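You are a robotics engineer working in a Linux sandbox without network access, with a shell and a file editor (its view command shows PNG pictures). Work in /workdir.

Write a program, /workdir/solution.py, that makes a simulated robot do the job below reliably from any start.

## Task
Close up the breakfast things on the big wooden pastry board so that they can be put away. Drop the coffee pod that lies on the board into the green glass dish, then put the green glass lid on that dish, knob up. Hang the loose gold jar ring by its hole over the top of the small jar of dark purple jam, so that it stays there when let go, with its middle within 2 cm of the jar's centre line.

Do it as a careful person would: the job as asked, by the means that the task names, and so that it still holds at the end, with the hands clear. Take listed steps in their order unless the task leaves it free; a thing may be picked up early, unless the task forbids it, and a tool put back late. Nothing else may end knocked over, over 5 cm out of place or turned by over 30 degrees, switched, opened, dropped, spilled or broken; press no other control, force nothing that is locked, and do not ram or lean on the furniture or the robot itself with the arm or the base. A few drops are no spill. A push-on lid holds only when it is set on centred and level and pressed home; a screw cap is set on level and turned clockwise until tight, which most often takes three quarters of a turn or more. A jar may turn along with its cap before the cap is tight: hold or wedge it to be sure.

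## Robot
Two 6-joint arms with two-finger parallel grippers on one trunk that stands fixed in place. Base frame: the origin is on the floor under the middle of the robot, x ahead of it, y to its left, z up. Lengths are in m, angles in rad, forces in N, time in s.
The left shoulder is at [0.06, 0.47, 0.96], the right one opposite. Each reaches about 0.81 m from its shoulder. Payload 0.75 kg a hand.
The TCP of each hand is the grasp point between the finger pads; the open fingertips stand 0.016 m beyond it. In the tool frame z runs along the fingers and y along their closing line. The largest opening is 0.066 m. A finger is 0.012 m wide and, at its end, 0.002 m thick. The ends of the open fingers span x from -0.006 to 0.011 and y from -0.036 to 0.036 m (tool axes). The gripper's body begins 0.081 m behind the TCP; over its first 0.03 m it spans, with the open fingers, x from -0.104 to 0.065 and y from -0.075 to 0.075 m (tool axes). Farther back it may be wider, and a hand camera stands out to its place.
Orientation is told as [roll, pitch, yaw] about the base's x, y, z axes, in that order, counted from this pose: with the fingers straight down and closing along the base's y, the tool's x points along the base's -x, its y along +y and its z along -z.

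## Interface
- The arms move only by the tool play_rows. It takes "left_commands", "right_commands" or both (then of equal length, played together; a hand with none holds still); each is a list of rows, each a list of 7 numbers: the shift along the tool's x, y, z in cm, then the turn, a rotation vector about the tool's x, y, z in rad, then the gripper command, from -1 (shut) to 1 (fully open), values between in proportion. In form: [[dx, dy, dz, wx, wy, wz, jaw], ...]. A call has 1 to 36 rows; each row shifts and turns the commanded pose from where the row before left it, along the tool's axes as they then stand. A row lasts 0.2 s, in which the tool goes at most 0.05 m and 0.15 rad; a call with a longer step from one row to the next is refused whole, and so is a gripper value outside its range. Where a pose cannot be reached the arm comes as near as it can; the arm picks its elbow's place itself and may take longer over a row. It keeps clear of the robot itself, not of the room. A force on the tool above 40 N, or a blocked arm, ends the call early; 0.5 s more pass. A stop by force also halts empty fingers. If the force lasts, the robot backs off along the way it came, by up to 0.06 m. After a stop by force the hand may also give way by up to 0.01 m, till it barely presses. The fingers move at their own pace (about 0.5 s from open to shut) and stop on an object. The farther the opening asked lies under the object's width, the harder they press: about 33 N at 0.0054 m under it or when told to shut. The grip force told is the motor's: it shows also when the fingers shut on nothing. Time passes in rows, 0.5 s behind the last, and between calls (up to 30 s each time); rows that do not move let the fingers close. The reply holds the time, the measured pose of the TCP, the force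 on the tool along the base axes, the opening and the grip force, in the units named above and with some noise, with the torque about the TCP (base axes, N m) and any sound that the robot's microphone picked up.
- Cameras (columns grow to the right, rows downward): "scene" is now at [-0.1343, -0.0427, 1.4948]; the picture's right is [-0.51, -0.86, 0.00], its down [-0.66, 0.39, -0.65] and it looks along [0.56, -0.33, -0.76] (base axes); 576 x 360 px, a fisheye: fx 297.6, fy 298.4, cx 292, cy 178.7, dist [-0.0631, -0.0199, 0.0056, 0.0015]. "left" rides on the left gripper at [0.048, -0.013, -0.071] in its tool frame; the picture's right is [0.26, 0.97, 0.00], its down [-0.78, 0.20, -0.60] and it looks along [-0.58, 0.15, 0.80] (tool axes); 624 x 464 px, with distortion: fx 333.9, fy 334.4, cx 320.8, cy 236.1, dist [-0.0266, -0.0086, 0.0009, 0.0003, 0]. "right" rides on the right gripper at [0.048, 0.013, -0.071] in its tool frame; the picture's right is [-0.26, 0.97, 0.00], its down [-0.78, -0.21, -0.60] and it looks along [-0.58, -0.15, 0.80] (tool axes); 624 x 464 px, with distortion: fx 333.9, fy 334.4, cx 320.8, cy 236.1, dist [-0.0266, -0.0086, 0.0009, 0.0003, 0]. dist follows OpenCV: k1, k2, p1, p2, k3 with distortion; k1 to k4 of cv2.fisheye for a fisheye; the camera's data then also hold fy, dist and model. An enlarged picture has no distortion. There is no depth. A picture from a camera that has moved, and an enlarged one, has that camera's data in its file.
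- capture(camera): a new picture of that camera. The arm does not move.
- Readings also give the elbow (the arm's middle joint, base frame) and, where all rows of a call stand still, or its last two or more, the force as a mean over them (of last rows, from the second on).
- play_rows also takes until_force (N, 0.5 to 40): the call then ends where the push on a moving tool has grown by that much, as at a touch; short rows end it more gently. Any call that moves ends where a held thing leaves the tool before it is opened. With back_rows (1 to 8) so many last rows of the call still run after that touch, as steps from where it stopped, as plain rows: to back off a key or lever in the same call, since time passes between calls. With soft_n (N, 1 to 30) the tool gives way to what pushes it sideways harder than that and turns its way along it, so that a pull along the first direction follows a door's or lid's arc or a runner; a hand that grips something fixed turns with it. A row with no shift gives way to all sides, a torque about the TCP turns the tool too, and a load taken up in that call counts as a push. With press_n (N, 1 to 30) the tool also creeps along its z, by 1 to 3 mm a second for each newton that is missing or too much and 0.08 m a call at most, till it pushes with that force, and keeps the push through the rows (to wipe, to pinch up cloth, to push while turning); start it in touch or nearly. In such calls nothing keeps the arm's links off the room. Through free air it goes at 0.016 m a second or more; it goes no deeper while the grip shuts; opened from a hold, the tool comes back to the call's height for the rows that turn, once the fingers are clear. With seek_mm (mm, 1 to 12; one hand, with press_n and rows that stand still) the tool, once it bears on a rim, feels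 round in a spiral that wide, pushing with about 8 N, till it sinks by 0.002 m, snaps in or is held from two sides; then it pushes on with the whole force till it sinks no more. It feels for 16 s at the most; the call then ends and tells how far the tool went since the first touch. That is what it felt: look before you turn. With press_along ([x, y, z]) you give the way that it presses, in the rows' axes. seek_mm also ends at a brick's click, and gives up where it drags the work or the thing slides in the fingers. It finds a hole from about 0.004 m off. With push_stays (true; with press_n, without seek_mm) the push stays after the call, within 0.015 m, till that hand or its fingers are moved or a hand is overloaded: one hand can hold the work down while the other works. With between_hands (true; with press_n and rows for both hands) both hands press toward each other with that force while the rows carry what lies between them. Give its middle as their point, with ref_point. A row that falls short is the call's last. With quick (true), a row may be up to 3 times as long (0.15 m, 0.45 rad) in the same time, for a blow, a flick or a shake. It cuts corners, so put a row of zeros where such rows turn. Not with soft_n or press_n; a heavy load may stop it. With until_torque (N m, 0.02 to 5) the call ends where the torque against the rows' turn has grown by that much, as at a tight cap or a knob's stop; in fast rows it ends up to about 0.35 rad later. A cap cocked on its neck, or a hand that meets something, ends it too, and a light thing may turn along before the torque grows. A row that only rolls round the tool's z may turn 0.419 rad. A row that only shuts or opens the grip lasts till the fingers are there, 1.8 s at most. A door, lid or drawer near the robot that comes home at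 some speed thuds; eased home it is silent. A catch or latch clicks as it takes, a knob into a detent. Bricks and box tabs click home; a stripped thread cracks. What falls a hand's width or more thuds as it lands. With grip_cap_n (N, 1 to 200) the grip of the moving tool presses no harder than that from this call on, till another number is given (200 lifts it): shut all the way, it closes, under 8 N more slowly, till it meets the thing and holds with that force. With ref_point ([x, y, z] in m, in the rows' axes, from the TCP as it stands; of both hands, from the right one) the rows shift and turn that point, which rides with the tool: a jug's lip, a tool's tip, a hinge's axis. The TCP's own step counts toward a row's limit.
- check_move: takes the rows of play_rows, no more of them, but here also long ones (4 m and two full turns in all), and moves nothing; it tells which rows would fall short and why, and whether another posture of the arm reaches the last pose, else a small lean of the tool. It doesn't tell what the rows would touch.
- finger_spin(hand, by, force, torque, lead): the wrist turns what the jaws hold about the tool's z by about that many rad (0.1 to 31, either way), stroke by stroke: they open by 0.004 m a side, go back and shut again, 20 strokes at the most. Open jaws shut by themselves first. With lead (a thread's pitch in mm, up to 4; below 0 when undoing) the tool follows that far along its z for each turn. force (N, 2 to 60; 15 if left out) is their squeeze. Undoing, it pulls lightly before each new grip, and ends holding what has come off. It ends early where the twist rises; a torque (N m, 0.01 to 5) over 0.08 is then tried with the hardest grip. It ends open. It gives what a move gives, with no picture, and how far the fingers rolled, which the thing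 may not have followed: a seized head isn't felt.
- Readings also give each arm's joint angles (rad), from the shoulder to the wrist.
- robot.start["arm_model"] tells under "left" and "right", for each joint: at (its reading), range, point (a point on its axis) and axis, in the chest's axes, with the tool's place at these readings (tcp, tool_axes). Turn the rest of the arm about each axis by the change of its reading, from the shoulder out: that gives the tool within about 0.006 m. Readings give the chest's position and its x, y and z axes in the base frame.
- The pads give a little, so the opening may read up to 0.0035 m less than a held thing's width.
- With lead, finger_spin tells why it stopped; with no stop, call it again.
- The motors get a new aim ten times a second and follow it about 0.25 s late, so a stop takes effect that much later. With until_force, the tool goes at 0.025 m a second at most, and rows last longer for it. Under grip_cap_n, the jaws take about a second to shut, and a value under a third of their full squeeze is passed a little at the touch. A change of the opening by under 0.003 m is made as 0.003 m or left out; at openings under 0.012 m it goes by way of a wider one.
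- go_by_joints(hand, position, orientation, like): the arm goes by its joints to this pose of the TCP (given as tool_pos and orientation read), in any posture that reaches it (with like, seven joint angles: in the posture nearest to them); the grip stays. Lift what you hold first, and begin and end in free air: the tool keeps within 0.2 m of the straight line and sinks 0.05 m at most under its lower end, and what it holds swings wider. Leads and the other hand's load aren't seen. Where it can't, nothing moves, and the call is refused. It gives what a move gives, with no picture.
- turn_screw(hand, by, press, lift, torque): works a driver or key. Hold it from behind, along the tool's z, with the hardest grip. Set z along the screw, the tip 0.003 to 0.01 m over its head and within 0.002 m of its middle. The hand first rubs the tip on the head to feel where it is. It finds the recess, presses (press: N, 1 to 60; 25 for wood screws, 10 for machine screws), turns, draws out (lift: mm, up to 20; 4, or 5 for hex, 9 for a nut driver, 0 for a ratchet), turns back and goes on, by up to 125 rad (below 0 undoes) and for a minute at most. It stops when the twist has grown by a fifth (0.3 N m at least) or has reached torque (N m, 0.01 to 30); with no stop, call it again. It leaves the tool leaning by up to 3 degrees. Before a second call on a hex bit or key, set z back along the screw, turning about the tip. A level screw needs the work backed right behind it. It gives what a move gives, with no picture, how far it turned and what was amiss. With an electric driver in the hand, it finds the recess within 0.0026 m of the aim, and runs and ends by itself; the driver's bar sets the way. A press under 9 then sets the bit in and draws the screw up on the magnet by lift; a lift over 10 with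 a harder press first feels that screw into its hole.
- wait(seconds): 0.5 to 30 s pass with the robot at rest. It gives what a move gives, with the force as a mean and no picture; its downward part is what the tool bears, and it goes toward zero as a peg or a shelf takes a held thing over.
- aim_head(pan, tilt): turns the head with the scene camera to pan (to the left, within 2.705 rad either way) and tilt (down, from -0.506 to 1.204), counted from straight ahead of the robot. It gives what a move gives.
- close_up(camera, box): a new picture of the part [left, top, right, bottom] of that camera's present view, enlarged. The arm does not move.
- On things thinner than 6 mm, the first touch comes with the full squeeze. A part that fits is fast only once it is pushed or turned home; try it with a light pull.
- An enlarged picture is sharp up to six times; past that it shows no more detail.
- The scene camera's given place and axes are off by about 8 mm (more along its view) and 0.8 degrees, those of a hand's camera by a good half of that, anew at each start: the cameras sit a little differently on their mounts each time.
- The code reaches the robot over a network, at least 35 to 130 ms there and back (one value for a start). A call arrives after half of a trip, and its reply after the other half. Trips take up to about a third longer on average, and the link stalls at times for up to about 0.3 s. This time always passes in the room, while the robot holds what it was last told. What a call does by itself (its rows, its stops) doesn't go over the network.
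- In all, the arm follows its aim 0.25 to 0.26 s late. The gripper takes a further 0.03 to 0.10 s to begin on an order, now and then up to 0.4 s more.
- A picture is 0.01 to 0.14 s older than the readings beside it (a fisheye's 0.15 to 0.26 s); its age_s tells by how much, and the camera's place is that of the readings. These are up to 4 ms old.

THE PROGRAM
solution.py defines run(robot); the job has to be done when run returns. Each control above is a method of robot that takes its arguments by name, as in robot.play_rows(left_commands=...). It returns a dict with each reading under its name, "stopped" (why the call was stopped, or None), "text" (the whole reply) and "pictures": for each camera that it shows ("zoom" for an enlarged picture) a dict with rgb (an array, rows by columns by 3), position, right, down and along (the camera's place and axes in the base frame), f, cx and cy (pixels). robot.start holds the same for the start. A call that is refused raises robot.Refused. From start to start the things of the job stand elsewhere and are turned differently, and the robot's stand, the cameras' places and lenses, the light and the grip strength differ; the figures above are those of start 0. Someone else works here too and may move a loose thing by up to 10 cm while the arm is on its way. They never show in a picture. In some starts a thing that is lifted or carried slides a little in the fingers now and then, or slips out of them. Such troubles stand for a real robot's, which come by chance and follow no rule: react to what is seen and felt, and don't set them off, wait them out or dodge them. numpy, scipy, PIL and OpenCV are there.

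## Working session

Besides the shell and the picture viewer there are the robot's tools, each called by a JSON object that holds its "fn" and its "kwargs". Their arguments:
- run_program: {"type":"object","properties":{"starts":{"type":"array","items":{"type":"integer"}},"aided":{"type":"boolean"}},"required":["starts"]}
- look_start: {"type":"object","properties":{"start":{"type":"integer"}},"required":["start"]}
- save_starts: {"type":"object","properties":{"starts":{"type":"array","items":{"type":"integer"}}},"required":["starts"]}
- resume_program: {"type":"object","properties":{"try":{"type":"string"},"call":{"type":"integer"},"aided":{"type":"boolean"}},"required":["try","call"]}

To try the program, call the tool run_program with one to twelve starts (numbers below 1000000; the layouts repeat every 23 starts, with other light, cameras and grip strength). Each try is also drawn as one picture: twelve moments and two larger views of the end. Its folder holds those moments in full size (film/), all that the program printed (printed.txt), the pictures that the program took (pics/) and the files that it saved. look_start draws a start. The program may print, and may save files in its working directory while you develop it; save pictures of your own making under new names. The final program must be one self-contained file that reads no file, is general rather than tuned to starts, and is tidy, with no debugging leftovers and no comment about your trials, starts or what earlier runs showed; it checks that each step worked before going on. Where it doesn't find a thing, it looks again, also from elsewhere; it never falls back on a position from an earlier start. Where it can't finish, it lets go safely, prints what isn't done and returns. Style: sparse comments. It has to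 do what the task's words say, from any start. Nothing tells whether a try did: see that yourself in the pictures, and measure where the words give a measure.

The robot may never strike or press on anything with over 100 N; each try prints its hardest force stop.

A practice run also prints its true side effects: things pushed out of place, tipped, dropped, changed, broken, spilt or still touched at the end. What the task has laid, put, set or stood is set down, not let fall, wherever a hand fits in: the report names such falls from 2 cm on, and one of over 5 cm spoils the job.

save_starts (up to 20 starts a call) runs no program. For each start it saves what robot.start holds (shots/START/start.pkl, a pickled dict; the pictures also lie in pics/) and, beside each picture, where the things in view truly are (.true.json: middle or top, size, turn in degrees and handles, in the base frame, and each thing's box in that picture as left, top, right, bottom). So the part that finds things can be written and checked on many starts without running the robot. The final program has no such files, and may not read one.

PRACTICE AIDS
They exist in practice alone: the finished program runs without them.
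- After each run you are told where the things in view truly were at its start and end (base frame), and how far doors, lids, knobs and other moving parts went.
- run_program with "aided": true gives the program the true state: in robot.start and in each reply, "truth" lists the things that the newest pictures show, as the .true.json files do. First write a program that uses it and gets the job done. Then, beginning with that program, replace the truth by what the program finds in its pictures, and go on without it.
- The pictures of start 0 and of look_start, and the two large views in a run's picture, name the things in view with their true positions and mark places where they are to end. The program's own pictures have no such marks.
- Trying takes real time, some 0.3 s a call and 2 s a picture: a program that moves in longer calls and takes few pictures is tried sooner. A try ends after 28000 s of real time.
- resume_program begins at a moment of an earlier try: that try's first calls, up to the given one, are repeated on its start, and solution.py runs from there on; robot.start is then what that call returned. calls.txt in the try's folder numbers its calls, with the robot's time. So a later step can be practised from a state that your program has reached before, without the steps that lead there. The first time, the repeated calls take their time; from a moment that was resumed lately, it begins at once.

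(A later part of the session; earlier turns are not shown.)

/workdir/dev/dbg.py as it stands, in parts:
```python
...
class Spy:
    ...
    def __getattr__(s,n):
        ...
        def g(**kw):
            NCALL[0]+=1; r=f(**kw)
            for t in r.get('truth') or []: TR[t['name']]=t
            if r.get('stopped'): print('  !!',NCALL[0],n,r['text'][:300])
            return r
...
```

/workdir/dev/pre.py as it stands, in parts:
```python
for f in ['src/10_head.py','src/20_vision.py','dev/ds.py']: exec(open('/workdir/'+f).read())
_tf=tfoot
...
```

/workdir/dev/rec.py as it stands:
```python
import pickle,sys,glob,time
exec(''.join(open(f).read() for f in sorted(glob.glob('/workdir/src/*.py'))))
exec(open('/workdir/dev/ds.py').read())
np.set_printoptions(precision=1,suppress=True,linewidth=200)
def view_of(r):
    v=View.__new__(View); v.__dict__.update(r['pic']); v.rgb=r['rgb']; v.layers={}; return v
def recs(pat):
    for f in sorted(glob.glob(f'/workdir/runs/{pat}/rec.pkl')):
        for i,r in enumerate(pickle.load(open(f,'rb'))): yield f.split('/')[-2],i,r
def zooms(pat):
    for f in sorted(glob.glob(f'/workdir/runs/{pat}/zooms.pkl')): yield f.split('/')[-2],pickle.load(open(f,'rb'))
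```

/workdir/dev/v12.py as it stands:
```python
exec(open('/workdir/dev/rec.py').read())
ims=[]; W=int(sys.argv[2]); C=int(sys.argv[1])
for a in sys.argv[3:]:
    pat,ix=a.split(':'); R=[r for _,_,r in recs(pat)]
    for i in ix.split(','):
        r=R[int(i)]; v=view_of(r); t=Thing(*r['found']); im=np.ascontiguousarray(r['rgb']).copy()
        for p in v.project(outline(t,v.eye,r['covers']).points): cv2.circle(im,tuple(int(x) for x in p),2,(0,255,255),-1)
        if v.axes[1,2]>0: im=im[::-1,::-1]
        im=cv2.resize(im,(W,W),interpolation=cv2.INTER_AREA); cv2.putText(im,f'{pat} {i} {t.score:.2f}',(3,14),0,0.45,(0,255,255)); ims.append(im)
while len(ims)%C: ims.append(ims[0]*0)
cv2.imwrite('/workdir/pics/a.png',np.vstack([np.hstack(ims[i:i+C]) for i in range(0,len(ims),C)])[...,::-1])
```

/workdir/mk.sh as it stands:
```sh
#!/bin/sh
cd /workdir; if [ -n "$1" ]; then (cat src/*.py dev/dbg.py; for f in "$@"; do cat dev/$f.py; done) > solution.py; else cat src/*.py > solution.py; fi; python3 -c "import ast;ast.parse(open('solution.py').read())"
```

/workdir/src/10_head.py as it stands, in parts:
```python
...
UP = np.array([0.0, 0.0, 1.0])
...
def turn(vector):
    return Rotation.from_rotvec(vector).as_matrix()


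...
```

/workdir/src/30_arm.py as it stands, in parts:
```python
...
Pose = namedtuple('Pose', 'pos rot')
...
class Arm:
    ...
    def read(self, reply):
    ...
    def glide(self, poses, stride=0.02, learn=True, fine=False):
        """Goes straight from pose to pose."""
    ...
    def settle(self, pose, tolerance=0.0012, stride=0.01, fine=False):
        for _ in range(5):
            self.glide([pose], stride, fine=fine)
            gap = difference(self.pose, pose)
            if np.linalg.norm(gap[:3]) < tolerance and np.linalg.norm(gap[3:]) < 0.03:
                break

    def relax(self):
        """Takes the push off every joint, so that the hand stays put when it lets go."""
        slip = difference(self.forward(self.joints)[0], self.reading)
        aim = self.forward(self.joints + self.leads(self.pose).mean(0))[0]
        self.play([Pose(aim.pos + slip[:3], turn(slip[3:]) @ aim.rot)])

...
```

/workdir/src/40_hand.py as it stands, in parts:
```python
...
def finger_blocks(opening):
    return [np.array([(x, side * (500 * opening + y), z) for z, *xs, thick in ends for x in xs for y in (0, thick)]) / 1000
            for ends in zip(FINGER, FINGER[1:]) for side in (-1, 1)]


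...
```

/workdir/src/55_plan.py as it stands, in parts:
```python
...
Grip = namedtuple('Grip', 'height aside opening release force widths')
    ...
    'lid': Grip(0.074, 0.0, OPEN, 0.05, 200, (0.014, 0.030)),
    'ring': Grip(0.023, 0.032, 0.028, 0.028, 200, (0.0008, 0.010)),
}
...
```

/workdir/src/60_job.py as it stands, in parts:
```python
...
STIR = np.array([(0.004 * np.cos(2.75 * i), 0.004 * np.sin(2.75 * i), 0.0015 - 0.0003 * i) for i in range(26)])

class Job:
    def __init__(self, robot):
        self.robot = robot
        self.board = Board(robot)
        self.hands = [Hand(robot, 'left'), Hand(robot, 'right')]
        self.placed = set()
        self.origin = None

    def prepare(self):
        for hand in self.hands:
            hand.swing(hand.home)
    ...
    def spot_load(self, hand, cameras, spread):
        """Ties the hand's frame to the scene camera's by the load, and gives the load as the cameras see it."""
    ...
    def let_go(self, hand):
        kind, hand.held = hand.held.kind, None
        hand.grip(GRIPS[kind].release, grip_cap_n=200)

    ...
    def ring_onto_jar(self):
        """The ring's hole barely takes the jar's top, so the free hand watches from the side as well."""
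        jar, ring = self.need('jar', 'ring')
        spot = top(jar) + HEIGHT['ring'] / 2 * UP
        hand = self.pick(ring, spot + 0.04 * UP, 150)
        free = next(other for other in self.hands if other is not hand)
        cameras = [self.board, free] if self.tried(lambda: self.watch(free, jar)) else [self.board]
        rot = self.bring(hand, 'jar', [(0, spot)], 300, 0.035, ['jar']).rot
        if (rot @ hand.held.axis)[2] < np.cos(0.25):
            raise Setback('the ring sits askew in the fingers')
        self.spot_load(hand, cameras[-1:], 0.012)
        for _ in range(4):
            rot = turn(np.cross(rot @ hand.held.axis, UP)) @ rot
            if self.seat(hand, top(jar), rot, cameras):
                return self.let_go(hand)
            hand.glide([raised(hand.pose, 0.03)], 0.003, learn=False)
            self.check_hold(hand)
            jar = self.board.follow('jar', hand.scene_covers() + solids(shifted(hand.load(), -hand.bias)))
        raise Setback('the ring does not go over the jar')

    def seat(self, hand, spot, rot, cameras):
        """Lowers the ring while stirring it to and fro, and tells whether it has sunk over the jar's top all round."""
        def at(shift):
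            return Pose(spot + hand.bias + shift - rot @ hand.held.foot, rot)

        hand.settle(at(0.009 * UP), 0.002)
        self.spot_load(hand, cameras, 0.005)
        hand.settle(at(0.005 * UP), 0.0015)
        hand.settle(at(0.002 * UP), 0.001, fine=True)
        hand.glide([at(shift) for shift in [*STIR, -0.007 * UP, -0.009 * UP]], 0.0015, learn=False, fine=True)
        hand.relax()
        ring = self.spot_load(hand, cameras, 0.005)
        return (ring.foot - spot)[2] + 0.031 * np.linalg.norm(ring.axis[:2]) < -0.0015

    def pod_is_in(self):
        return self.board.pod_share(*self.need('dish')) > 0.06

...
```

{"fn": "resume_program", "kwargs": {"try": "053_start3", "call": 145, "aided": true}}

```text
start 3: the program ran to its end; ended at 176 s after 11 calls; force stops 0; side effects: none; picture: runs/056_start3/film.png
truly, at the start (base frame, m): coffee pod middle [0.441, 0.235, 0.956], turned 0.0 degrees; candy dish middle [0.461, 0.015, 0.967], turned 0.0 degrees; candy dish lid middle [0.461, -0.135, 0.983], turned 0.0 degrees; jar ring middle [0.443, 0.14, 0.942], turned 0.0 degrees; preserve jar middle [0.536, 0.13, 0.98], turned 0.0 degrees; ramekin middle [0.531, 0.245, 0.957], turned 0.0 degrees
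truly, at the end (base frame, m): candy dish middle [0.461, 0.015, 0.967], turned 0.0 degrees; candy dish lid middle [0.458, 0.013, 1.049], turned 23.0 degrees; jar ring middle [0.537, 0.124, 1.004], turned 32.0 degrees; preserve jar middle [0.535, 0.123, 0.98], turned 3.0 degrees; ramekin middle [0.531, 0.245, 0.957], turned 0.0 degrees; pastry board middle [0.781, 0.052, 0.922], turned -1.0 degrees
0 [ 548.  166. 1045.] [[534.0, 124.0, 980.0, 0], [536.0, 125.0, 1028.0, 1]]
0 [ 548.  165. 1045.] [[534.0, 123.0, 980.0, 0], [537.0, 124.0, 1004.0, 0]]
1 [ 546.  163. 1048.] [[535.0, 123.0, 980.0, 0], [537.0, 124.0, 1004.0, 0]]
2 [ 547.  162. 1050.] [[535.0, 123.0, 980.0, 0], [537.0, 124.0, 1004.0, 0]]
3 [ 547.  163. 1052.] [[535.0, 123.0, 980.0, 0], [537.0, 124.0, 1004.0, 0]]
4 [ 547.  163. 1056.] [[535.0, 123.0, 980.0, 0], [537.0, 124.0, 1004.0, 0]]
```

```bash
cd /workdir; cat > dev/ed.py <<'E'
def sub(f,a,b):
    s=open(f).read(); assert s.count(a)==1,(f,a,s.count(a)); open(f,'w').write(s.replace(a,b))
def btw(f,a,b,new):
    s=open(f).read(); i=s.index(a); j=s.index(b,i); open(f,'w').write(s[:i]+new+s[j:])
V,A,H,B,P,J=['/workdir/src/%s.py'%n for n in('20_vision','30_arm','40_hand','50_board','55_plan','60_job')]
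E
python3 - <<'E'
exec(open('/workdir/dev/ed.py').read())
sub(P,"Grip(0.023,","Grip(0.0245,")
btw(J,"STIR =","\n\nclass Job","STIR = 0.004 * np.array([(np.cos(2.75 * i), np.sin(2.75 * i), 0) for i in range(24)])\n")
sub(J,"self.spot_load(hand, cameras[-1:], 0.012)","self.spot_load(hand, cameras, 0.012)")
sub(J,"return self.let_go(hand)\n","return self.shake_off(hand)\n")
btw(J,"        hand.settle(at(0.009 * UP), 0.002)","    def pod_is_in",'''        room = np.min((finger_blocks(hand.width)[0] - hand.held.foot) @ hand.held.axis)
        heights = np.linspace(0.0015, -np.clip(room - 0.001, 0.004, 0.006), len(STIR))
        hand.settle(at(0.009 * UP), 0.002)
        self.spot_load(hand, cameras, 0.005)
        hand.settle(at(0.005 * UP), 0.0015)
        hand.settle(at(0.002 * UP), 0.001, fine=True)
        strokes = [at(aside + height * UP) for aside, height in zip(STIR, heights)]
        hand.glide(strokes + [at(heights[-1] * UP)], 0.0015, learn=False, fine=True)
        hand.relax()
        ring = self.spot_load(hand, cameras, 0.005)
        return (ring.foot - spot)[2] + 0.031 * np.linalg.norm(ring.axis[:2]) < -0.0015

    def shake_off(self, hand):
        """Lets the ring go, rocking the fingers as they rise, since one may be pinched between ring and jar."""
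        self.let_go(hand)
        pos, rot = hand.pose
        hand.glide([Pose(pos + 0.001 * i * UP, turn(0.12 * way * rot[:, 1]) @ rot)
                    for i, way in enumerate([1, -1, 1, -1, 1, -1, 0], 1)], 0.004, learn=False)

''')
sub('/workdir/dev/dbg.py',"            if r.get('stopped'):","""            for sd in('left','right'):
                if sd+'_commands' in kw and np.linalg.norm(r[sd+'_force'])>18: print('      F',NCALL[0],sd,r[sd+'_force'],r[sd+'_tool_pos'],r[sd+'_orientation'],r[sd+'_joint angles'])
            if r.get('stopped'):""")
sub('/workdir/dev/dbg.py',"r['text'][:300]","r['stopped'][:90]")
E
./mk.sh t_full
```

```text
(no output)
```

{"fn": "run_program", "kwargs": {"starts": [0,2,3,8,9,10,12,15], "aided": true}}

```text
start 0: the program ran to its end; ended at 487 s after 336 calls; force stops 0; side effects: none; picture: runs/057_start0/film.png
truly, at the start (base frame, m): coffee pod middle [0.485, 0.135, 0.956], turned 0.0 degrees; candy dish middle [0.505, -0.085, 0.967], turned 0.0 degrees; candy dish lid middle [0.505, -0.235, 0.983], turned 0.0 degrees; jar ring middle [0.487, 0.04, 0.942], turned 0.0 degrees; preserve jar middle [0.58, 0.03, 0.98], turned 0.0 degrees
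truly, at the end (base frame, m): candy dish middle [0.505, -0.085, 0.967], turned 0.0 degrees; candy dish lid middle [0.504, -0.082, 1.049], turned 36.0 degrees; jar ring middle [0.587, 0.033, 1.024], turned -36.0 degrees; preserve jar middle [0.58, 0.036, 0.98], turned 11.0 degrees
truly, parts that move: island top drawer slides from 0 (shut) to 410 (open) mm: 0 at the start, 0 to 0 on the way, 0 at the end
0,-2,9|3 e 1,0,8.5|3  -2,-4,0|1 e 0,-1,-0.2|1  False w1.4
1,-1,13|2 e 2,0,12.0|2  0,-5,6|2 e 0,-1,4.3|2  False w1.4
1,-1,9|3 e 2,0,8.2|3  1,-4,3|1 e 1,-1,1.9|1  False w1.4
0,-4,9|2 e 0,-1,7.6|3  3,-3,2|2 e 3,-1,0.5|1  False w1.4
SB 198 the ring does not go over the jar
END [-94.   4. -38.] 0 | [ 3. -5. 45.] 22 0.27 / [-1.  4. 23.] 1 0.16
0,-2,9|3 e 0,1,7.4|3  5,-5,0|3 e 4,2,-2.8|0  True w1.4
END [ 7. -3. 44.] 31 | [ 9. -3. 42.] 45 0.00 / [ 2. -5. 27.] 0 0.21
SB 294 the ring was not found
END [ 7. -3. 44.] 31 | [ 9. -3. 42.] 45 0.00 / [ 2. -5. 27.] 0 0.20
SB 307 the ring was not found
END [ 7. -3. 44.] 31 | [ 9. -3. 42.] 45 0.00 / [ 2. -5. 27.] 1 0.21
SB 321 the ring was not found
END [ 7. -3. 44.] 31 | [ 9. -3. 42.] 45 0.00 / [ 2. -4. 27.] 1 0.21
SB 334 the ring was not found
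END [ 7. -3. 44.] 31 | [ 9. -3. 42.] 45 0.00 / [ 2. -5. 27.] 1 0.21
Not done: ring onto jar

start 2: the program ran to its end; ended at 194 s after 157 calls; force stops 0; side effects: none; picture: runs/057_start2/film.png
truly, at the start (base frame, m): coffee pod middle [0.38, 0.135, 0.956], turned 0.0 degrees; candy dish middle [0.4, -0.085, 0.967], turned 0.0 degrees; candy dish lid middle [0.4, -0.235, 0.983], turned 0.0 degrees; jar ring middle [0.382, 0.04, 0.942], turned 0.0 degrees; preserve jar middle [0.475, 0.03, 0.98], turned 0.0 degrees; ramekin middle [0.47, 0.145, 0.957], turned 0.0 degrees
truly, at the end (base frame, m): candy dish middle [0.4, -0.085, 0.967], turned 0.0 degrees; candy dish lid middle [0.398, -0.083, 1.049], turned 35.0 degrees; jar ring middle [0.48, 0.032, 1.004], turned 15.0 degrees; preserve jar middle [0.478, 0.03, 0.98], turned 5.0 degrees; ramekin middle [0.47, 0.145, 0.957], turned 0.0 degrees
0,1,7|0 e -0,1,7.3|0  0,1,-6|1 e 3,1,-6.0|1  True w1.5
END [ 2.  2. 24.] 0 | [-7.  5. 38.] 45 0.44 / [-0.  1. 24.] 1 0.82
Done.

start 3: the program ran to its end; ended at 193 s after 162 calls; force stops 0; side effects: none; picture: runs/057_start3/film.png
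truly, at the start (base frame, m): coffee pod middle [0.441, 0.235, 0.956], turned 0.0 degrees; candy dish middle [0.461, 0.015, 0.967], turned 0.0 degrees; candy dish lid middle [0.461, -0.135, 0.983], turned 0.0 degrees; jar ring middle [0.443, 0.14, 0.942], turned 0.0 degrees; preserve jar middle [0.536, 0.13, 0.98], turned 0.0 degrees; ramekin middle [0.531, 0.245, 0.957], turned 0.0 degrees
truly, at the end (base frame, m): candy dish middle [0.461, 0.015, 0.967], turned 0.0 degrees; candy dish lid middle [0.459, 0.013, 1.049], turned 23.0 degrees; jar ring middle [0.537, 0.129, 1.004], turned 28.0 degrees; preserve jar middle [0.535, 0.129, 0.98], turned -8.0 degrees; ramekin middle [0.531, 0.245, 0.957], turned 0.0 degrees
truly, parts that move: island top drawer slides from 0 (shut) to 410 (open) mm: 0 at the start, 0 to 0 on the way, 0 at the end
0,0,10|1 e 1,1,9.6|1  -1,-1,-6|2 e -1,-1,-6.4|1  True w1.6
END [ 2.  0. 24.] 0 | [-6.  4. 39.] 46 0.40 / [ 0. -1. 24.] 0 0.83
Done.

start 8: the program ran to its end; ended at 217 s after 165 calls; force stops 0; side effects: none; picture: runs/057_start8/film.png
truly, at the start (base frame, m): coffee pod middle [0.457, 0.235, 0.956], turned 0.0 degrees; candy dish middle [0.477, 0.015, 0.967], turned 0.0 degrees; candy dish lid middle [0.477, -0.135, 0.983], turned 0.0 degrees; jar ring middle [0.459, 0.14, 0.942], turned 0.0 degrees; preserve jar middle [0.552, 0.13, 0.98], turned 0.0 degrees; ramekin middle [0.547, 0.245, 0.957], turned 0.0 degrees
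truly, at the end (base frame, m): candy dish middle [0.477, 0.015, 0.967], turned 0.0 degrees; candy dish lid middle [0.477, 0.012, 1.049], turned 25.0 degrees; jar ring middle [0.552, 0.124, 1.004], turned 26.0 degrees; preserve jar middle [0.549, 0.124, 0.98], turned -1.0 degrees; ramekin middle [0.547, 0.245, 0.957], turned 0.0 degrees
truly, parts that move: island top drawer slides from 0 (shut) to 410 (open) mm: 0 at the start, 0 to 0 on the way, 0 at the end
-1,-1,11|0 e 0,-1,9.7|1  -3,-1,0|2 e -0,-1,-1.3|1  False w1.8
-3,2,8|1 e -2,2,7.5|1  0,-1,-7|1 e 0,1,-8.5|2  True w1.8
END [ 3.  0. 24.] 0 | [-6.  4. 38.] 46 0.38 / [-0. -0. 24.] 0 0.83
Done.

start 9: the program ran to its end; ended at 172 s after 152 calls; force stops 0; side effects: none; picture: runs/057_start9/film.png
truly, at the start (base frame, m): coffee pod middle [0.475, 0.185, 0.956], turned 0.0 degrees; candy dish middle [0.495, -0.035, 0.967], turned 0.0 degrees; candy dish lid middle [0.495, -0.185, 0.983], turned 0.0 degrees; jar ring middle [0.477, 0.09, 0.942], turned 0.0 degrees; preserve jar middle [0.57, 0.08, 0.98], turned 0.0 degrees; ramekin middle [0.565, 0.195, 0.957], turned 0.0 degrees
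truly, at the end (base frame, m): candy dish middle [0.495, -0.035, 0.967], turned 0.0 degrees; candy dish lid middle [0.492, -0.037, 1.049], turned 26.0 degrees; jar ring middle [0.571, 0.082, 1.004], turned 26.0 degrees; preserve jar middle [0.569, 0.082, 0.98], turned -4.0 degrees; ramekin middle [0.565, 0.195, 0.957], turned 0.0 degrees
truly, parts that move: island top drawer slides from 0 (shut) to 410 (open) mm: 0 at the start, 0 to 0 on the way, 0 at the end
-4,-3,11|1 e -4,-3,10.7|1  1,-1,-7|1 e 0,2,-7.2|1  True w1.6
END [ 2.  0. 24.] 0 | [-6.  4. 39.] 46 0.36 / [ 1. -0. 25.] 2 0.82
Done.

start 10: the program ran to its end; ended at 183 s after 157 calls; force stops 0; side effects: none; picture: runs/057_start10/film.png
truly, at the start (base frame, m): coffee pod middle [0.4, 0.135, 0.956], turned 0.0 degrees; candy dish middle [0.42, -0.085, 0.967], turned 0.0 degrees; candy dish lid middle [0.42, -0.235, 0.983], turned 0.0 degrees; jar ring middle [0.402, 0.04, 0.942], turned 0.0 degrees; preserve jar middle [0.495, 0.03, 0.98], turned 0.0 degrees; ramekin middle [0.49, 0.145, 0.957], turned 0.0 degrees
truly, at the end (base frame, m): candy dish middle [0.42, -0.085, 0.967], turned 0.0 degrees; candy dish lid middle [0.417, -0.083, 1.049], turned 41.0 degrees; jar ring middle [0.496, 0.031, 1.004], turned 13.0 degrees; preserve jar middle [0.495, 0.03, 0.98], turned 7.0 degrees; ramekin middle [0.49, 0.145, 0.957], turned 0.0 degrees
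truly, parts that move: island top drawer slides from 0 (shut) to 410 (open) mm: 0 at the start, 0 to 0 on the way, 0 at the end
1,0,8|1 e 1,0,8.8|1  -1,0,-5|1 e -1,1,-5.5|3  True w1.6
END [ 1.  1. 24.] 0 | [-7.  5. 38.] 45 0.45 / [-0.  0. 23.] 0 0.82
Done.

start 12: the program ran to its end; ended at 321 s after 250 calls; force stops 2, the hardest at 40 N; side effects: none; picture: runs/057_start12/film.png
truly, at the start (base frame, m): coffee pod middle [0.555, 0.226, 0.956], turned 0.0 degrees; candy dish middle [0.575, 0.006, 0.967], turned 0.0 degrees; candy dish lid middle [0.575, -0.144, 0.983], turned 0.0 degrees; jar ring middle [0.557, 0.131, 0.942], turned 0.0 degrees; preserve jar middle [0.65, 0.121, 0.98], turned 0.0 degrees
truly, at the end (base frame, m): candy dish middle [0.575, 0.006, 0.967], turned 0.0 degrees; candy dish lid middle [0.575, 0.006, 1.049], turned 37.0 degrees; jar ring middle [0.666, 0.119, 1.027], turned 18.0 degrees; preserve jar middle [0.663, 0.115, 0.98], turned -5.0 degrees
truly, parts that move: island top drawer slides from 0 (shut) to 410 (open) mm: 0 at the start, 0 to 0 on the way, 0 at the end
SB 76 the right arm was stopped: stopped in row 2 (right hand): the force on the tool passed its limit at 40 N (the 
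SB 77 the right arm was stopped: stopped in row 4 (right hand): the force on the tool passed its limit at 40 N (the 
0,-2,12|6 e 1,-1,11.0|6  -5,3,0|6 e 1,-0,-0.1|5  False w1.7
1,-1,8|5 e -0,-0,7.7|5  -1,0,5|7 e 3,-3,4.1|6  False w1.7
1,-2,12|5 e 1,-2,11.7|5  0,0,-4|8 e 4,0,-6.0|4  True w1.7
END [ 3.  4. 47.] 17 | [ 1.  4. 48.] 21 0.77 / [ 2.  3. 27.] 0 0.10
Done.

start 15: the program ran to its end; ended at 229 s after 185 calls; force stops 0; side effects: none; picture: runs/057_start15/film.png
truly, at the start (base frame, m): coffee pod middle [0.503, 0.135, 0.956], turned 0.0 degrees; candy dish middle [0.523, -0.085, 0.967], turned 0.0 degrees; candy dish lid middle [0.523, -0.235, 0.983], turned 0.0 degrees; jar ring middle [0.505, 0.04, 0.942], turned 0.0 degrees; preserve jar middle [0.598, 0.03, 0.98], turned 0.0 degrees
truly, at the end (base frame, m): candy dish middle [0.523, -0.085, 0.967], turned 0.0 degrees; candy dish lid middle [0.519, -0.085, 1.049], turned 34.0 degrees; jar ring middle [0.592, 0.028, 1.004], turned -28.0 degrees; preserve jar middle [0.59, 0.028, 0.98], turned 9.0 degrees
truly, parts that move: island top drawer slides from 0 (shut) to 410 (open) mm: 0 at the start, 0 to 0 on the way, 0 at the end
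-1,-4,7|2 e -0,-2,7.1|1  1,-6,-1|2 e 0,3,-3.1|4  False w1.5
-2,-3,10|3 e -0,0,9.6|1  -1,-1,-9|2 e -0,1,-11.5|3  True w1.5
END [ 2.  0. 24.] 0 | [-7.  5. 38.] 45 0.36 / [-0.  1. 24.] 1 0.79
Done.
```

```bash
cd /workdir; sed -n '/PICK ring/,$p' runs/057_start0/log.txt | grep -v '^      F' | cut -c1-150 | sed 's/  */ /g' | head -48; echo; grep -E '^      F|!!' runs/057_start12/log.txt | sed 's/  */ /g' | cut -c1-170 | head -16
```

```text
PICK ring 92
 expect 62 ring mid=[473.2 35.2 940.3] ax=[-0.1 -0.1] sc=0.61 err=[-13.8 -4.8 -1.7] ttilt=0 [-0.1 0. 0. ]
 19 hand ring mid=[485.2 44.4 936.3] ax=[ 0.6 -0. ] sc=0.80 err=[-1.8 4.4 -5.7] ttilt=0 d [-8.2 3. -5.1]
 20 hand ring mid=[485.4 44.9 936.9] ax=[-0.1 0.1] sc=0.83 err=[-1.6 4.9 -5.1] ttilt=0 d [-0.4 0.5 0.2]
 21 hand ring mid=[485.9 44.8 937. ] ax=[-0.1 0.1] sc=0.87 err=[-1.1 4.8 -5. ] ttilt=0 d [ 0.7 -0.2 0.2]
 glide 107 [ 0.6 0.3 0.6 -0.1 0.2 0.4]
 22 hand ring mid=[485.6 50.5 958.6] ax=[-0.6 0.9] sc=0.85 err=[-0.4 4.5 -4.4] ttilt=1 d [ 9.1 -2.8 1. ]
 w left [ 58. -18.7] 0.0014 held [ 9.1 -31.4 17.3] bias [12.6 9.5 -3.5] lean [-0.9 -1.3 -0. ]
 23 scene jar mid=[568.3 24.7 976.5] ax=[0.5 1.1] sc=0.74 err=[-11.7 -5.3 -3.5] ttilt=0 d [ 0.9 1.5 -1.8]
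 24 scene jar mid=[567.4 21.2 979.2] ax=[-0.1 -0. ] sc=0.73 err=[-12.6 -8.8 -0.8] ttilt=0 d [ 0. -2. 0.9]
 glide 115 [ 0.7 -0.1 -3.2 0.3 0.3 0.4]
 glide 116 [ 0.4 0.6 -2.4 0.3 0.3 -0.1]
 25 hand ring mid=[ 581.2 33. 1061.2] ax=[-0.4 -0. ] sc=0.81 err=[3.2 2. 1.2] ttilt=3 d [ 0.6 -0.2 -0.1]
 26 scene ring mid=[ 566.7 24.8 1056.3] ax=[ 2. -1.7] sc=0.61 err=[-11.3 -6.2 -3.7] ttilt=3 d [-1.9 1.3 -8.4]
 expect 79 jar mid=[567.5 23.3 978.3] ax=[ 0.4 -0.4] sc=0.73 err=[-12.5 -6.7 -1.7] ttilt=0 [0.1 0.1 0. ]
 27 scene ring mid=[ 566.6 24.6 1056.1] ax=[ 2. -1.7] sc=0.66 err=[-11.4 -6.4 -3.9] ttilt=3 d [ 0.8 -0.1 -0.9]
 28 scene ring mid=[ 564.4 23.7 1058.1] ax=[ 3. -1.8] sc=0.72 err=[-13.6 -7.3 -1.9] ttilt=3 d [-1.9 -0.9 1.8]
 glide 122 [ 0.5 0.3 -1. -0. 0.2 0. ]
 29 scene ring mid=[ 568.5 23.1 1040.3] ax=[ 2.4 -1.6] sc=0.65 err=[-13.5 -5.9 -2.7] ttilt=3 d [ 0.3 -0.1 -0.1]
 30 scene ring mid=[ 567.6 19.3 1042.1] ax=[ 2.9 -0.3] sc=0.66 err=[-14.4 -9.7 -0.9] ttilt=3 d [-0.6 -3.8 1.7]
 glide 125 [-0.5 -0.2 2.8 -0.1 -0.2 -0.3]
 glide 126 [ 0.1 -0.2 -1.2 0.3 -0.1 0.2]
 glide 127 [ 0.1 -0.2 -0.7 0.3 -0.2 0.1]
 glide 132 [ 1.3 -0.1 5.9 -0.5 -0.8 0.2]
 31 scene ring mid=[ 568. 21.7 1032.2] ax=[0.3 0.2] sc=0.60 err=[-14. -6.3 -1.8] ttilt=1 d [-0.7 -0.6 -0.1]
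 32 scene ring mid=[ 568.4 23.3 1031.6] ax=[ 0.9 -0.1] sc=0.66 err=[-13.6 -4.7 -2.4] ttilt=1 d [ 0. 1.5 -0.4]
 glide 136 [-0.3 -0.6 1.2 0.1 -0.4 -0.3]
 33 hand ring mid=[ 583.8 30.7 1067.2] ax=[-1.9 1.8] sc=0.83 err=[1.8 2.7 1.2] ttilt=1 d [-0.8 0.2 0.7]
 glide 139 [-1.3 1.6 -3.5 0.2 0.3 -0.1]
 glide 140 [-1. -0.7 -3. 0.4 0.3 -0. ]
 glide 141 [-0. -0.5 10.9 -0.9 -1. 0. ]
 glide 142 [-0.1 0.6 -2.8 0.3 0.3 -0.2]
 glide 143 [ 0.5 -0.2 3.7 -0.2 -0.4 0.1]
 34 scene ring mid=[ 570.5 25. 1045. ] ax=[ 1.6 -1.2] sc=0.65 err=[-14.5 -6. -2. ] ttilt=2 d [0.5 0.4 0. ]
 35 scene ring mid=[ 571.6 25.6 1043.9] ax=[ 2.3 -2.4] sc=0.66 err=[-13.4 -5.4 -3.1] ttilt=2 d [ 1.3 0.6 -1.3]
 glide 146 [-0.4 0.1 -1.1 0.1 0.3 -0.2]
 glide 147 [-0.2 -0.3 -0.4 0.1 0.1 0. ]
 glide 152 [ 1.1 -0.7 6.6 -0.1 -0.4 -0.1]
 36 scene ring mid=[ 570. 23.6 1036.2] ax=[ 1.4 -0.9] sc=0.62 err=[-14. -5.4 -3.8] ttilt=2 d [ 0.2 0.2 -0.4]
 37 scene ring mid=[ 570.1 24.2 1036.5] ax=[ 2.6 -2. ] sc=0.65 err=[-13.9 -4.8 -3.5] ttilt=2 d [0.3 0.6 0.1]
 glide 156 [ 0.6 -1.3 2.6 -0.4 -0.6 -0.2]
 38 hand ring mid=[ 585.8 31.2 1073.4] ax=[-1. 0.7] sc=0.81 err=[1.8 2.2 1.4] ttilt=1 d [-0.3 0.3 0.1]
 glide 159 [ 1.3 0.7 -0.6 -0. 0.4 0.2]
 39 scene ring mid=[ 571.9 26.7 1040.3] ax=[ 2. -1.7] sc=0.66 err=[-13.1 -6.3 -2.7] ttilt=3 d [ 0.7 -0.4 -0.5]
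 40 scene ring mid=[ 571.6 25.4 1040.9] ax=[ 2.9 -2.6] sc=0.65 err=[-13.4 -7.6 -2.1] ttilt=3 d [ 0.2 -1.3 0.2]
 glide 162 [-0.1 -0.5 -0.5 -0.1 0.1 -0.1]
 glide 163 [-0.5 -0.4 0.9 0.1 0.1 -0. ]
 glide 164 [ 0.3 0.4 1.3 0.1 0. -0. ]

 F 35 left [-21.3, 14.4, -6.0] [0.5767, 0.0053, 1.0475] [0.063, -0.972, -1.138] [0.634, 0.716, 0.0, 0.813, 0.524, 0.757, -0.693]
 F 36 left [-22.1, 15.3, -7.8] [0.5752, 0.0035, 1.0515] [0.03, -0.976, -1.111] [0.634, 0.719, 0.0, 0.794, 0.531, 0.775, -0.677]
 F 43 left [19.0, -11.9, -2.0] [0.5864, 0.0009, 1.0061] [0.061, -0.983, -1.136] [0.628, 0.768, 0.0, 0.86, 0.602, 0.667, -0.789]
 F 44 left [21.7, -15.3, 1.2] [0.5768, 0.0209, 1.0478] [0.084, -0.981, -1.152] [0.613, 0.658, 0.0, 0.922, 0.574, 0.712, -0.766]
 F 66 right [-16.0, -8.9, -1.0] [0.5788, -0.1551, 1.0207] [0.091, -1.149, 0.822] [0.394, 0.374, 0.0, 1.59, 1.41, 0.483, -1.583]
 F 74 right [-25.9, -23.7, -13.7] [0.5795, 0.0063, 1.0949] [-0.038, -1.084, 0.878] [0.712, 0.656, 0.0, 0.824, 0.195, 0.59, -0.243]
 !! 76 play_rows stopped in row 2 (right hand): the force on the tool passed its limit at 40 N (the reading
 F 77 right [-24.5, -19.5, -13.6] [0.5774, -0.0088, 1.1009] [-0.064, -1.105, 0.916] [0.688, 0.59, 0.0, 0.932, 0.276, 0.536, -0.342]
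 !! 77 play_rows stopped in row 4 (right hand): the force on the tool passed its limit at 40 N (the reading
 F 78 right [21.6, 11.2, -1.0] [0.5715, -0.1452, 1.1027] [0.065, -1.185, 0.834] [0.424, 0.281, 0.0, 1.47, 1.091, 0.503, -1.203]
 F 83 right [15.3, 9.4, -7.7] [0.5735, -0.1426, 1.0235] [0.098, -1.157, 0.811] [0.424, 0.372, 0.0, 1.59, 1.426, 0.454, -1.58]
 F 84 right [20.3, 9.3, -6.2] [0.5745, -0.1444, 1.0221] [0.094, -1.154, 0.806] [0.424, 0.372, 0.0, 1.593, 1.428, 0.445, -1.581]
 F 90 right [18.0, 9.2, -2.7] [0.5584, -0.1639, 1.0579] [0.087, -1.175, 0.813] [0.396, 0.258, 0.0, 1.653, 1.365, 0.48, -1.517]
 F 118 right [-26.1, -17.1, -9.8] [0.5792, -0.0096, 1.0853] [0.192, -1.07, 0.681] [0.667, 0.614, 0.0, 0.929, 0.389, 0.565, -0.34]
 F 119 right [27.7, 20.0, 2.3] [0.581, -0.0118, 1.0866] [0.197, -1.073, 0.677] [0.661, 0.613, 0.0, 0.927, 0.403, 0.569, -0.354]
 F 120 right [30.7, 21.0, 2.7] [0.5782, -0.0091, 1.0928] [0.232, -1.082, 0.644] [0.667, 0.606, 0.0, 0.929, 0.407, 0.562, -0.34]
```

```bash
cd /workdir; sed -n '/PICK ring/,$p' runs/057_start12/log.txt | grep -v '^      F' | cut -c1-150 | sed 's/  */ /g' | head -42
```

```text
PICK ring 138
 expect 91 ring mid=[565. 124.3 950.3] ax=[-0.5 0.2] sc=0.74 err=[ 8. -6.7 8.3] ttilt=0 [-0. 0. 0.]
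 24 hand ring mid=[552.3 124.5 937.5] ax=[-3.2 2.9] sc=0.73 err=[-4.7 -6.5 -4.5] ttilt=0 d [-11.4 -0.3 4.3]
 25 hand ring mid=[555.6 120. 934.8] ax=[ 0.1 -0.1] sc=0.68 err=[ -1.4 -11. -7.2] ttilt=0 d [ 6.4 -7.2 1. ]
 26 hand ring mid=[556.7 121.7 937.4] ax=[ 0.2 -0.3] sc=0.76 err=[-0.3 -9.3 -4.6] ttilt=0 d [1.1 1.7 2.5]
 glide 155 [-0.2 -0.3 1.1 0.1 -0.2 -0. ]
 27 hand ring mid=[559.6 124.3 958.4] ax=[ 3.4 -5.2] sc=0.92 err=[-4.4 -5.7 -5.6] ttilt=0 d [ 3.8 -2. -0.1]
 w left [ 58. -48.3] 0.0017 held [ 13.2 -30.8 12.5] bias [-10.1 -1.3 -13.8] lean [0. 3.7 0.1]
 28 scene jar mid=[661.8 118.1 987.1] ax=[-0.9 1.4] sc=0.80 err=[11.8 -2.9 7.1] ttilt=0 d [ 0.8 2.4 -1.2]
 29 scene jar mid=[660.8 115.9 988.3] ax=[-0.2 0.2] sc=0.80 err=[10.8 -5.1 8.3] ttilt=0 d [-0.3 0.2 0. ]
 glide 163 [-1.6 -2.2 -4. -0. 0.6 -0.6]
 glide 164 [-1.2 0.7 4.4 0. -0.4 -0. ]
 glide 165 [-0.3 1.6 2.8 -0.2 -0.2 0.2]
 glide 166 [-0.2 0. -0.3 -0.1 0.1 0.1]
 30 hand ring mid=[ 651.6 113.6 1063.1] ax=[-0.2 0.8] sc=0.89 err=[-1.4 -7.4 -4.9] ttilt=7 d [ 1.2 -1.1 -0.1]
 31 scene ring mid=[ 662.6 116.6 1075.3] ax=[-5.4 6.5] sc=0.77 err=[ 9.6 -4.4 7.3] ttilt=7 d [ 0.9 1.6 -1.5]
 expect 104 jar mid=[661. 115.7 988.2] ax=[-0.5 0.4] sc=0.70 err=[11. -5.3 8.2] ttilt=0 [-0.1 -0. -0. ]
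 32 scene ring mid=[ 662.8 116.6 1075.2] ax=[-5.3 6.5] sc=0.77 err=[ 9.8 -4.4 7.2] ttilt=7 d [ 0.5 0.1 -0.3]
 33 scene ring mid=[ 664.2 127.8 1073.8] ax=[-3. 3.3] sc=0.76 err=[11.2 6.8 5.8] ttilt=7 d [ 1.5 11.1 -1.5]
 glide 172 [ 0.2 0.1 -3.2 -0.5 0.6 0.2]
 glide 173 [ 0.3 0.4 1.1 -0.1 0. 0.1]
 34 scene ring mid=[ 661. 115. 1053.4] ax=[-4.5 5.7] sc=0.74 err=[ 9. -5. 7.4] ttilt=6 d [-0.1 -1.4 1. ]
 35 scene ring mid=[ 661.5 116.7 1052.9] ax=[-3.4 3.4] sc=0.65 err=[ 9.5 -3.3 6.9] ttilt=6 d [ 0.2 1.6 -0.2]
 glide 176 [1.5 0.7 0.2 0.1 0.1 0.1]
 glide 177 [ 1.2 -0.2 1.1 -0.3 0. -0. ]
 glide 178 [ 1.2 -0.7 -0.9 -0. -0.1 0.2]
 glide 179 [-1.2 -0.7 -3. 0.1 0.3 -0.2]
 glide 180 [ 2.8 -0.9 12. -0.4 -1.2 0.1]
 glide 181 [ 1.1 1.5 -0.5 -0.3 -0.2 0.5]
 glide 182 [ 1. 1.6 -0.6 -0.4 0.1 0.7]
 glide 183 [-0.1 0.7 -0.4 0.2 -0. 0.1]
 glide 188 [ 0. 0.9 5.5 -0.4 -1. 1.1]
 36 scene ring mid=[ 661.4 116.4 1042.5] ax=[-4.2 5.2] sc=0.75 err=[ 9.4 -5.6 8.5] ttilt=6 d [ 0.1 -0.3 0.9]
 37 scene ring mid=[ 661.7 117.9 1041.7] ax=[-3.1 2.9] sc=0.58 err=[ 9.7 -4.1 7.7] ttilt=6 d [ 0.1 1.4 -0.6]
 glide 192 [-1.9 -2.1 -4.5 0. 0.2 -0.4]
 38 hand ring mid=[ 648.1 112.3 1054.9] ax=[-0.2 0.1] sc=0.91 err=[-1.9 -7.7 -5.1] ttilt=5 d [-0.6 0.5 0.7]
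 glide 195 [-2.8 -2.3 -5.6 0.8 0.4 -0.4]
 glide 196 [-2. -0.9 1.9 0.3 -0.5 -0.3]
 glide 197 [-0.7 0.9 3.2 -0.2 -0.6 -0.1]
 glide 198 [-2.7 -2.6 -0. -0.4 0. -0.3]
 glide 199 [ 0.2 0.6 -0.5 -0.2 0.7 0.3]
 39 scene ring mid=[ 666. 112.8 1051. ] ax=[-4. 5.5] sc=0.75 err=[ 8. -5.2 9. ] ttilt=5 d [-0.9 -0.3 -0. ]
```

```bash
cd /workdir; tac runs/057_start0/log.txt | sed '/PICK ring/q' | tac | grep -v '^      F' | cut -c1-150 | sed 's/  */ /g' | head -36; python3 dev/v12.py 4 330 057_start0:-1,-2,-3,-4
```

```text
PICK ring 220
 expect 62 ring mid=[474.3 33.7 940.3] ax=[ 0.1 -0. ] sc=0.62 err=[-13.7 -4.3 -1.7] ttilt=0 [-0.1 -0.1 0. ]
 49 hand ring mid=[485.9 43.8 936.9] ax=[ 0.4 -0.2] sc=0.79 err=[-2.1 5.8 -5.1] ttilt=0 d [-3.2 -0.2 -7.4]
 50 hand ring mid=[486.5 43.6 937.3] ax=[-0.1 0.1] sc=0.82 err=[-1.5 5.6 -4.7] ttilt=0 d [ 0.2 0.1 -0.1]
 51 hand ring mid=[486.8 44. 937.2] ax=[-0.1 0.1] sc=0.90 err=[-1.2 6. -4.8] ttilt=0 d [0.4 0.3 0.1]
 glide 233 [ 0.7 0. 3. -0.1 -0.2 -0.2]
 52 hand ring mid=[489.9 49.2 961. ] ax=[-0.9 0.4] sc=0.84 err=[-1.1 5.2 -4. ] ttilt=0 d [3.2 0.1 0.9]
 w left [ 58.2 -19.1] 0.0014 held [ 11.4 -31.2 9.6] bias [12.2 10. -3.1] lean [-0.9 -1.4 -0. ]
 53 scene jar mid=[570.5 27.7 976.9] ax=[0.4 0.5] sc=0.75 err=[-11.5 -6.3 -3.1] ttilt=0 d [ 0.5 0.2 -1.4]
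 54 scene jar mid=[569.6 25.6 978.9] ax=[0.1 0.3] sc=0.75 err=[-12.4 -8.4 -1.1] ttilt=0 d [-0.4 -1.9 0.6]
 glide 241 [-0.2 0.2 -1.8 0.5 0.2 0.3]
 glide 242 [ 0.3 0.5 2.6 0.2 -0.2 -0.3]
 55 hand ring mid=[ 582.4 37.9 1066.1] ax=[-0.4 0. ] sc=0.81 err=[2.4 1.9 1.1] ttilt=3 d [-0.1 -0.3 -0.5]
 56 scene ring mid=[ 570.1 29.5 1060.8] ax=[ 1.9 -1.7] sc=0.68 err=[-9.9 -6.5 -4.2] ttilt=3 d [-0.1 1.6 -8.4]
 expect 84 jar mid=[570. 27.5 978.3] ax=[ 0.1 -0.1] sc=0.74 err=[-12. -6.5 -1.7] ttilt=0 [ 0. -0. 0.]
 57 scene ring mid=[ 570.2 29.5 1060.7] ax=[ 1.9 -1.7] sc=0.69 err=[-9.8 -6.5 -4.3] ttilt=3 d [ 1.1 0. -0.9]
 58 scene ring mid=[ 567.3 31.8 1062.9] ax=[ 3.4 -2.8] sc=0.66 err=[-12.7 -4.2 -2.1] ttilt=3 d [-2.5 2.4 1.9]
 glide 248 [ 0.8 0.5 -2.5 -0.2 0.2 0.1]
 glide 249 [ 0.2 0.1 3.2 0.1 -0.4 -0.2]
 glide 250 [ 1. 0.4 -0.3 0.1 -0.2 0.3]
 59 scene ring mid=[ 569.5 28. 1038.5] ax=[-2.3 -2.9] sc=0.62 err=[-14.5 -5. -4.5] ttilt=3 d [-1.7 0.2 -2.4]
 60 scene ring mid=[ 571.1 29. 1040. ] ax=[ 2.9 -3.4] sc=0.65 err=[-12.9 -4. -3. ] ttilt=3 d [1.4 1.1 1.3]
 glide 253 [ 0.8 0.4 -1.6 0.3 0.1 0.1]
 glide 254 [-1.1 -1.3 3.2 -0.2 -0.3 -0.5]
 glide 255 [-0.1 0.1 -4. 0.5 0.1 -0.2]
 glide 256 [ 0.3 0.1 5.5 -0.5 -0.6 0.1]
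 glide 257 [-0.3 0.6 2.9 -0.1 -0.2 0.1]
 glide 258 [ 0.3 0.3 -2.8 -0.3 -0.3 0.1]
 glide 259 [ 0.4 0.6 -1.9 0.1 -0.2 0.3]
 glide 260 [ 0.1 0. -1.2 -0. -0.1 0.2]
 glide 261 [-0.1 0.3 -1.3 0. 0. 0.2]
 glide 262 [ 0.4 -0.1 1. -0. -0.1 0.1]
 glide 267 [ 3.1 0.4 3.3 -0.8 -0.6 0.7]
 61 scene ring mid=[ 571.4 30. 1028.2] ax=[-3.7 1.6] sc=0.72 err=[-15.6 -2. -5.8] ttilt=3 d [-1.6 2.5 -1.7]
 62 scene ring mid=[ 574.5 28.9 1030.8] ax=[ 3. -2.5] sc=0.64 err=[-12.5 -3.1 -3.2] ttilt=3 d [ 2.7 -0.8 2.7]
LETGO 271 ring ring [ 58. -47.] [ 7. -4. 54.] 3 0.0014
```

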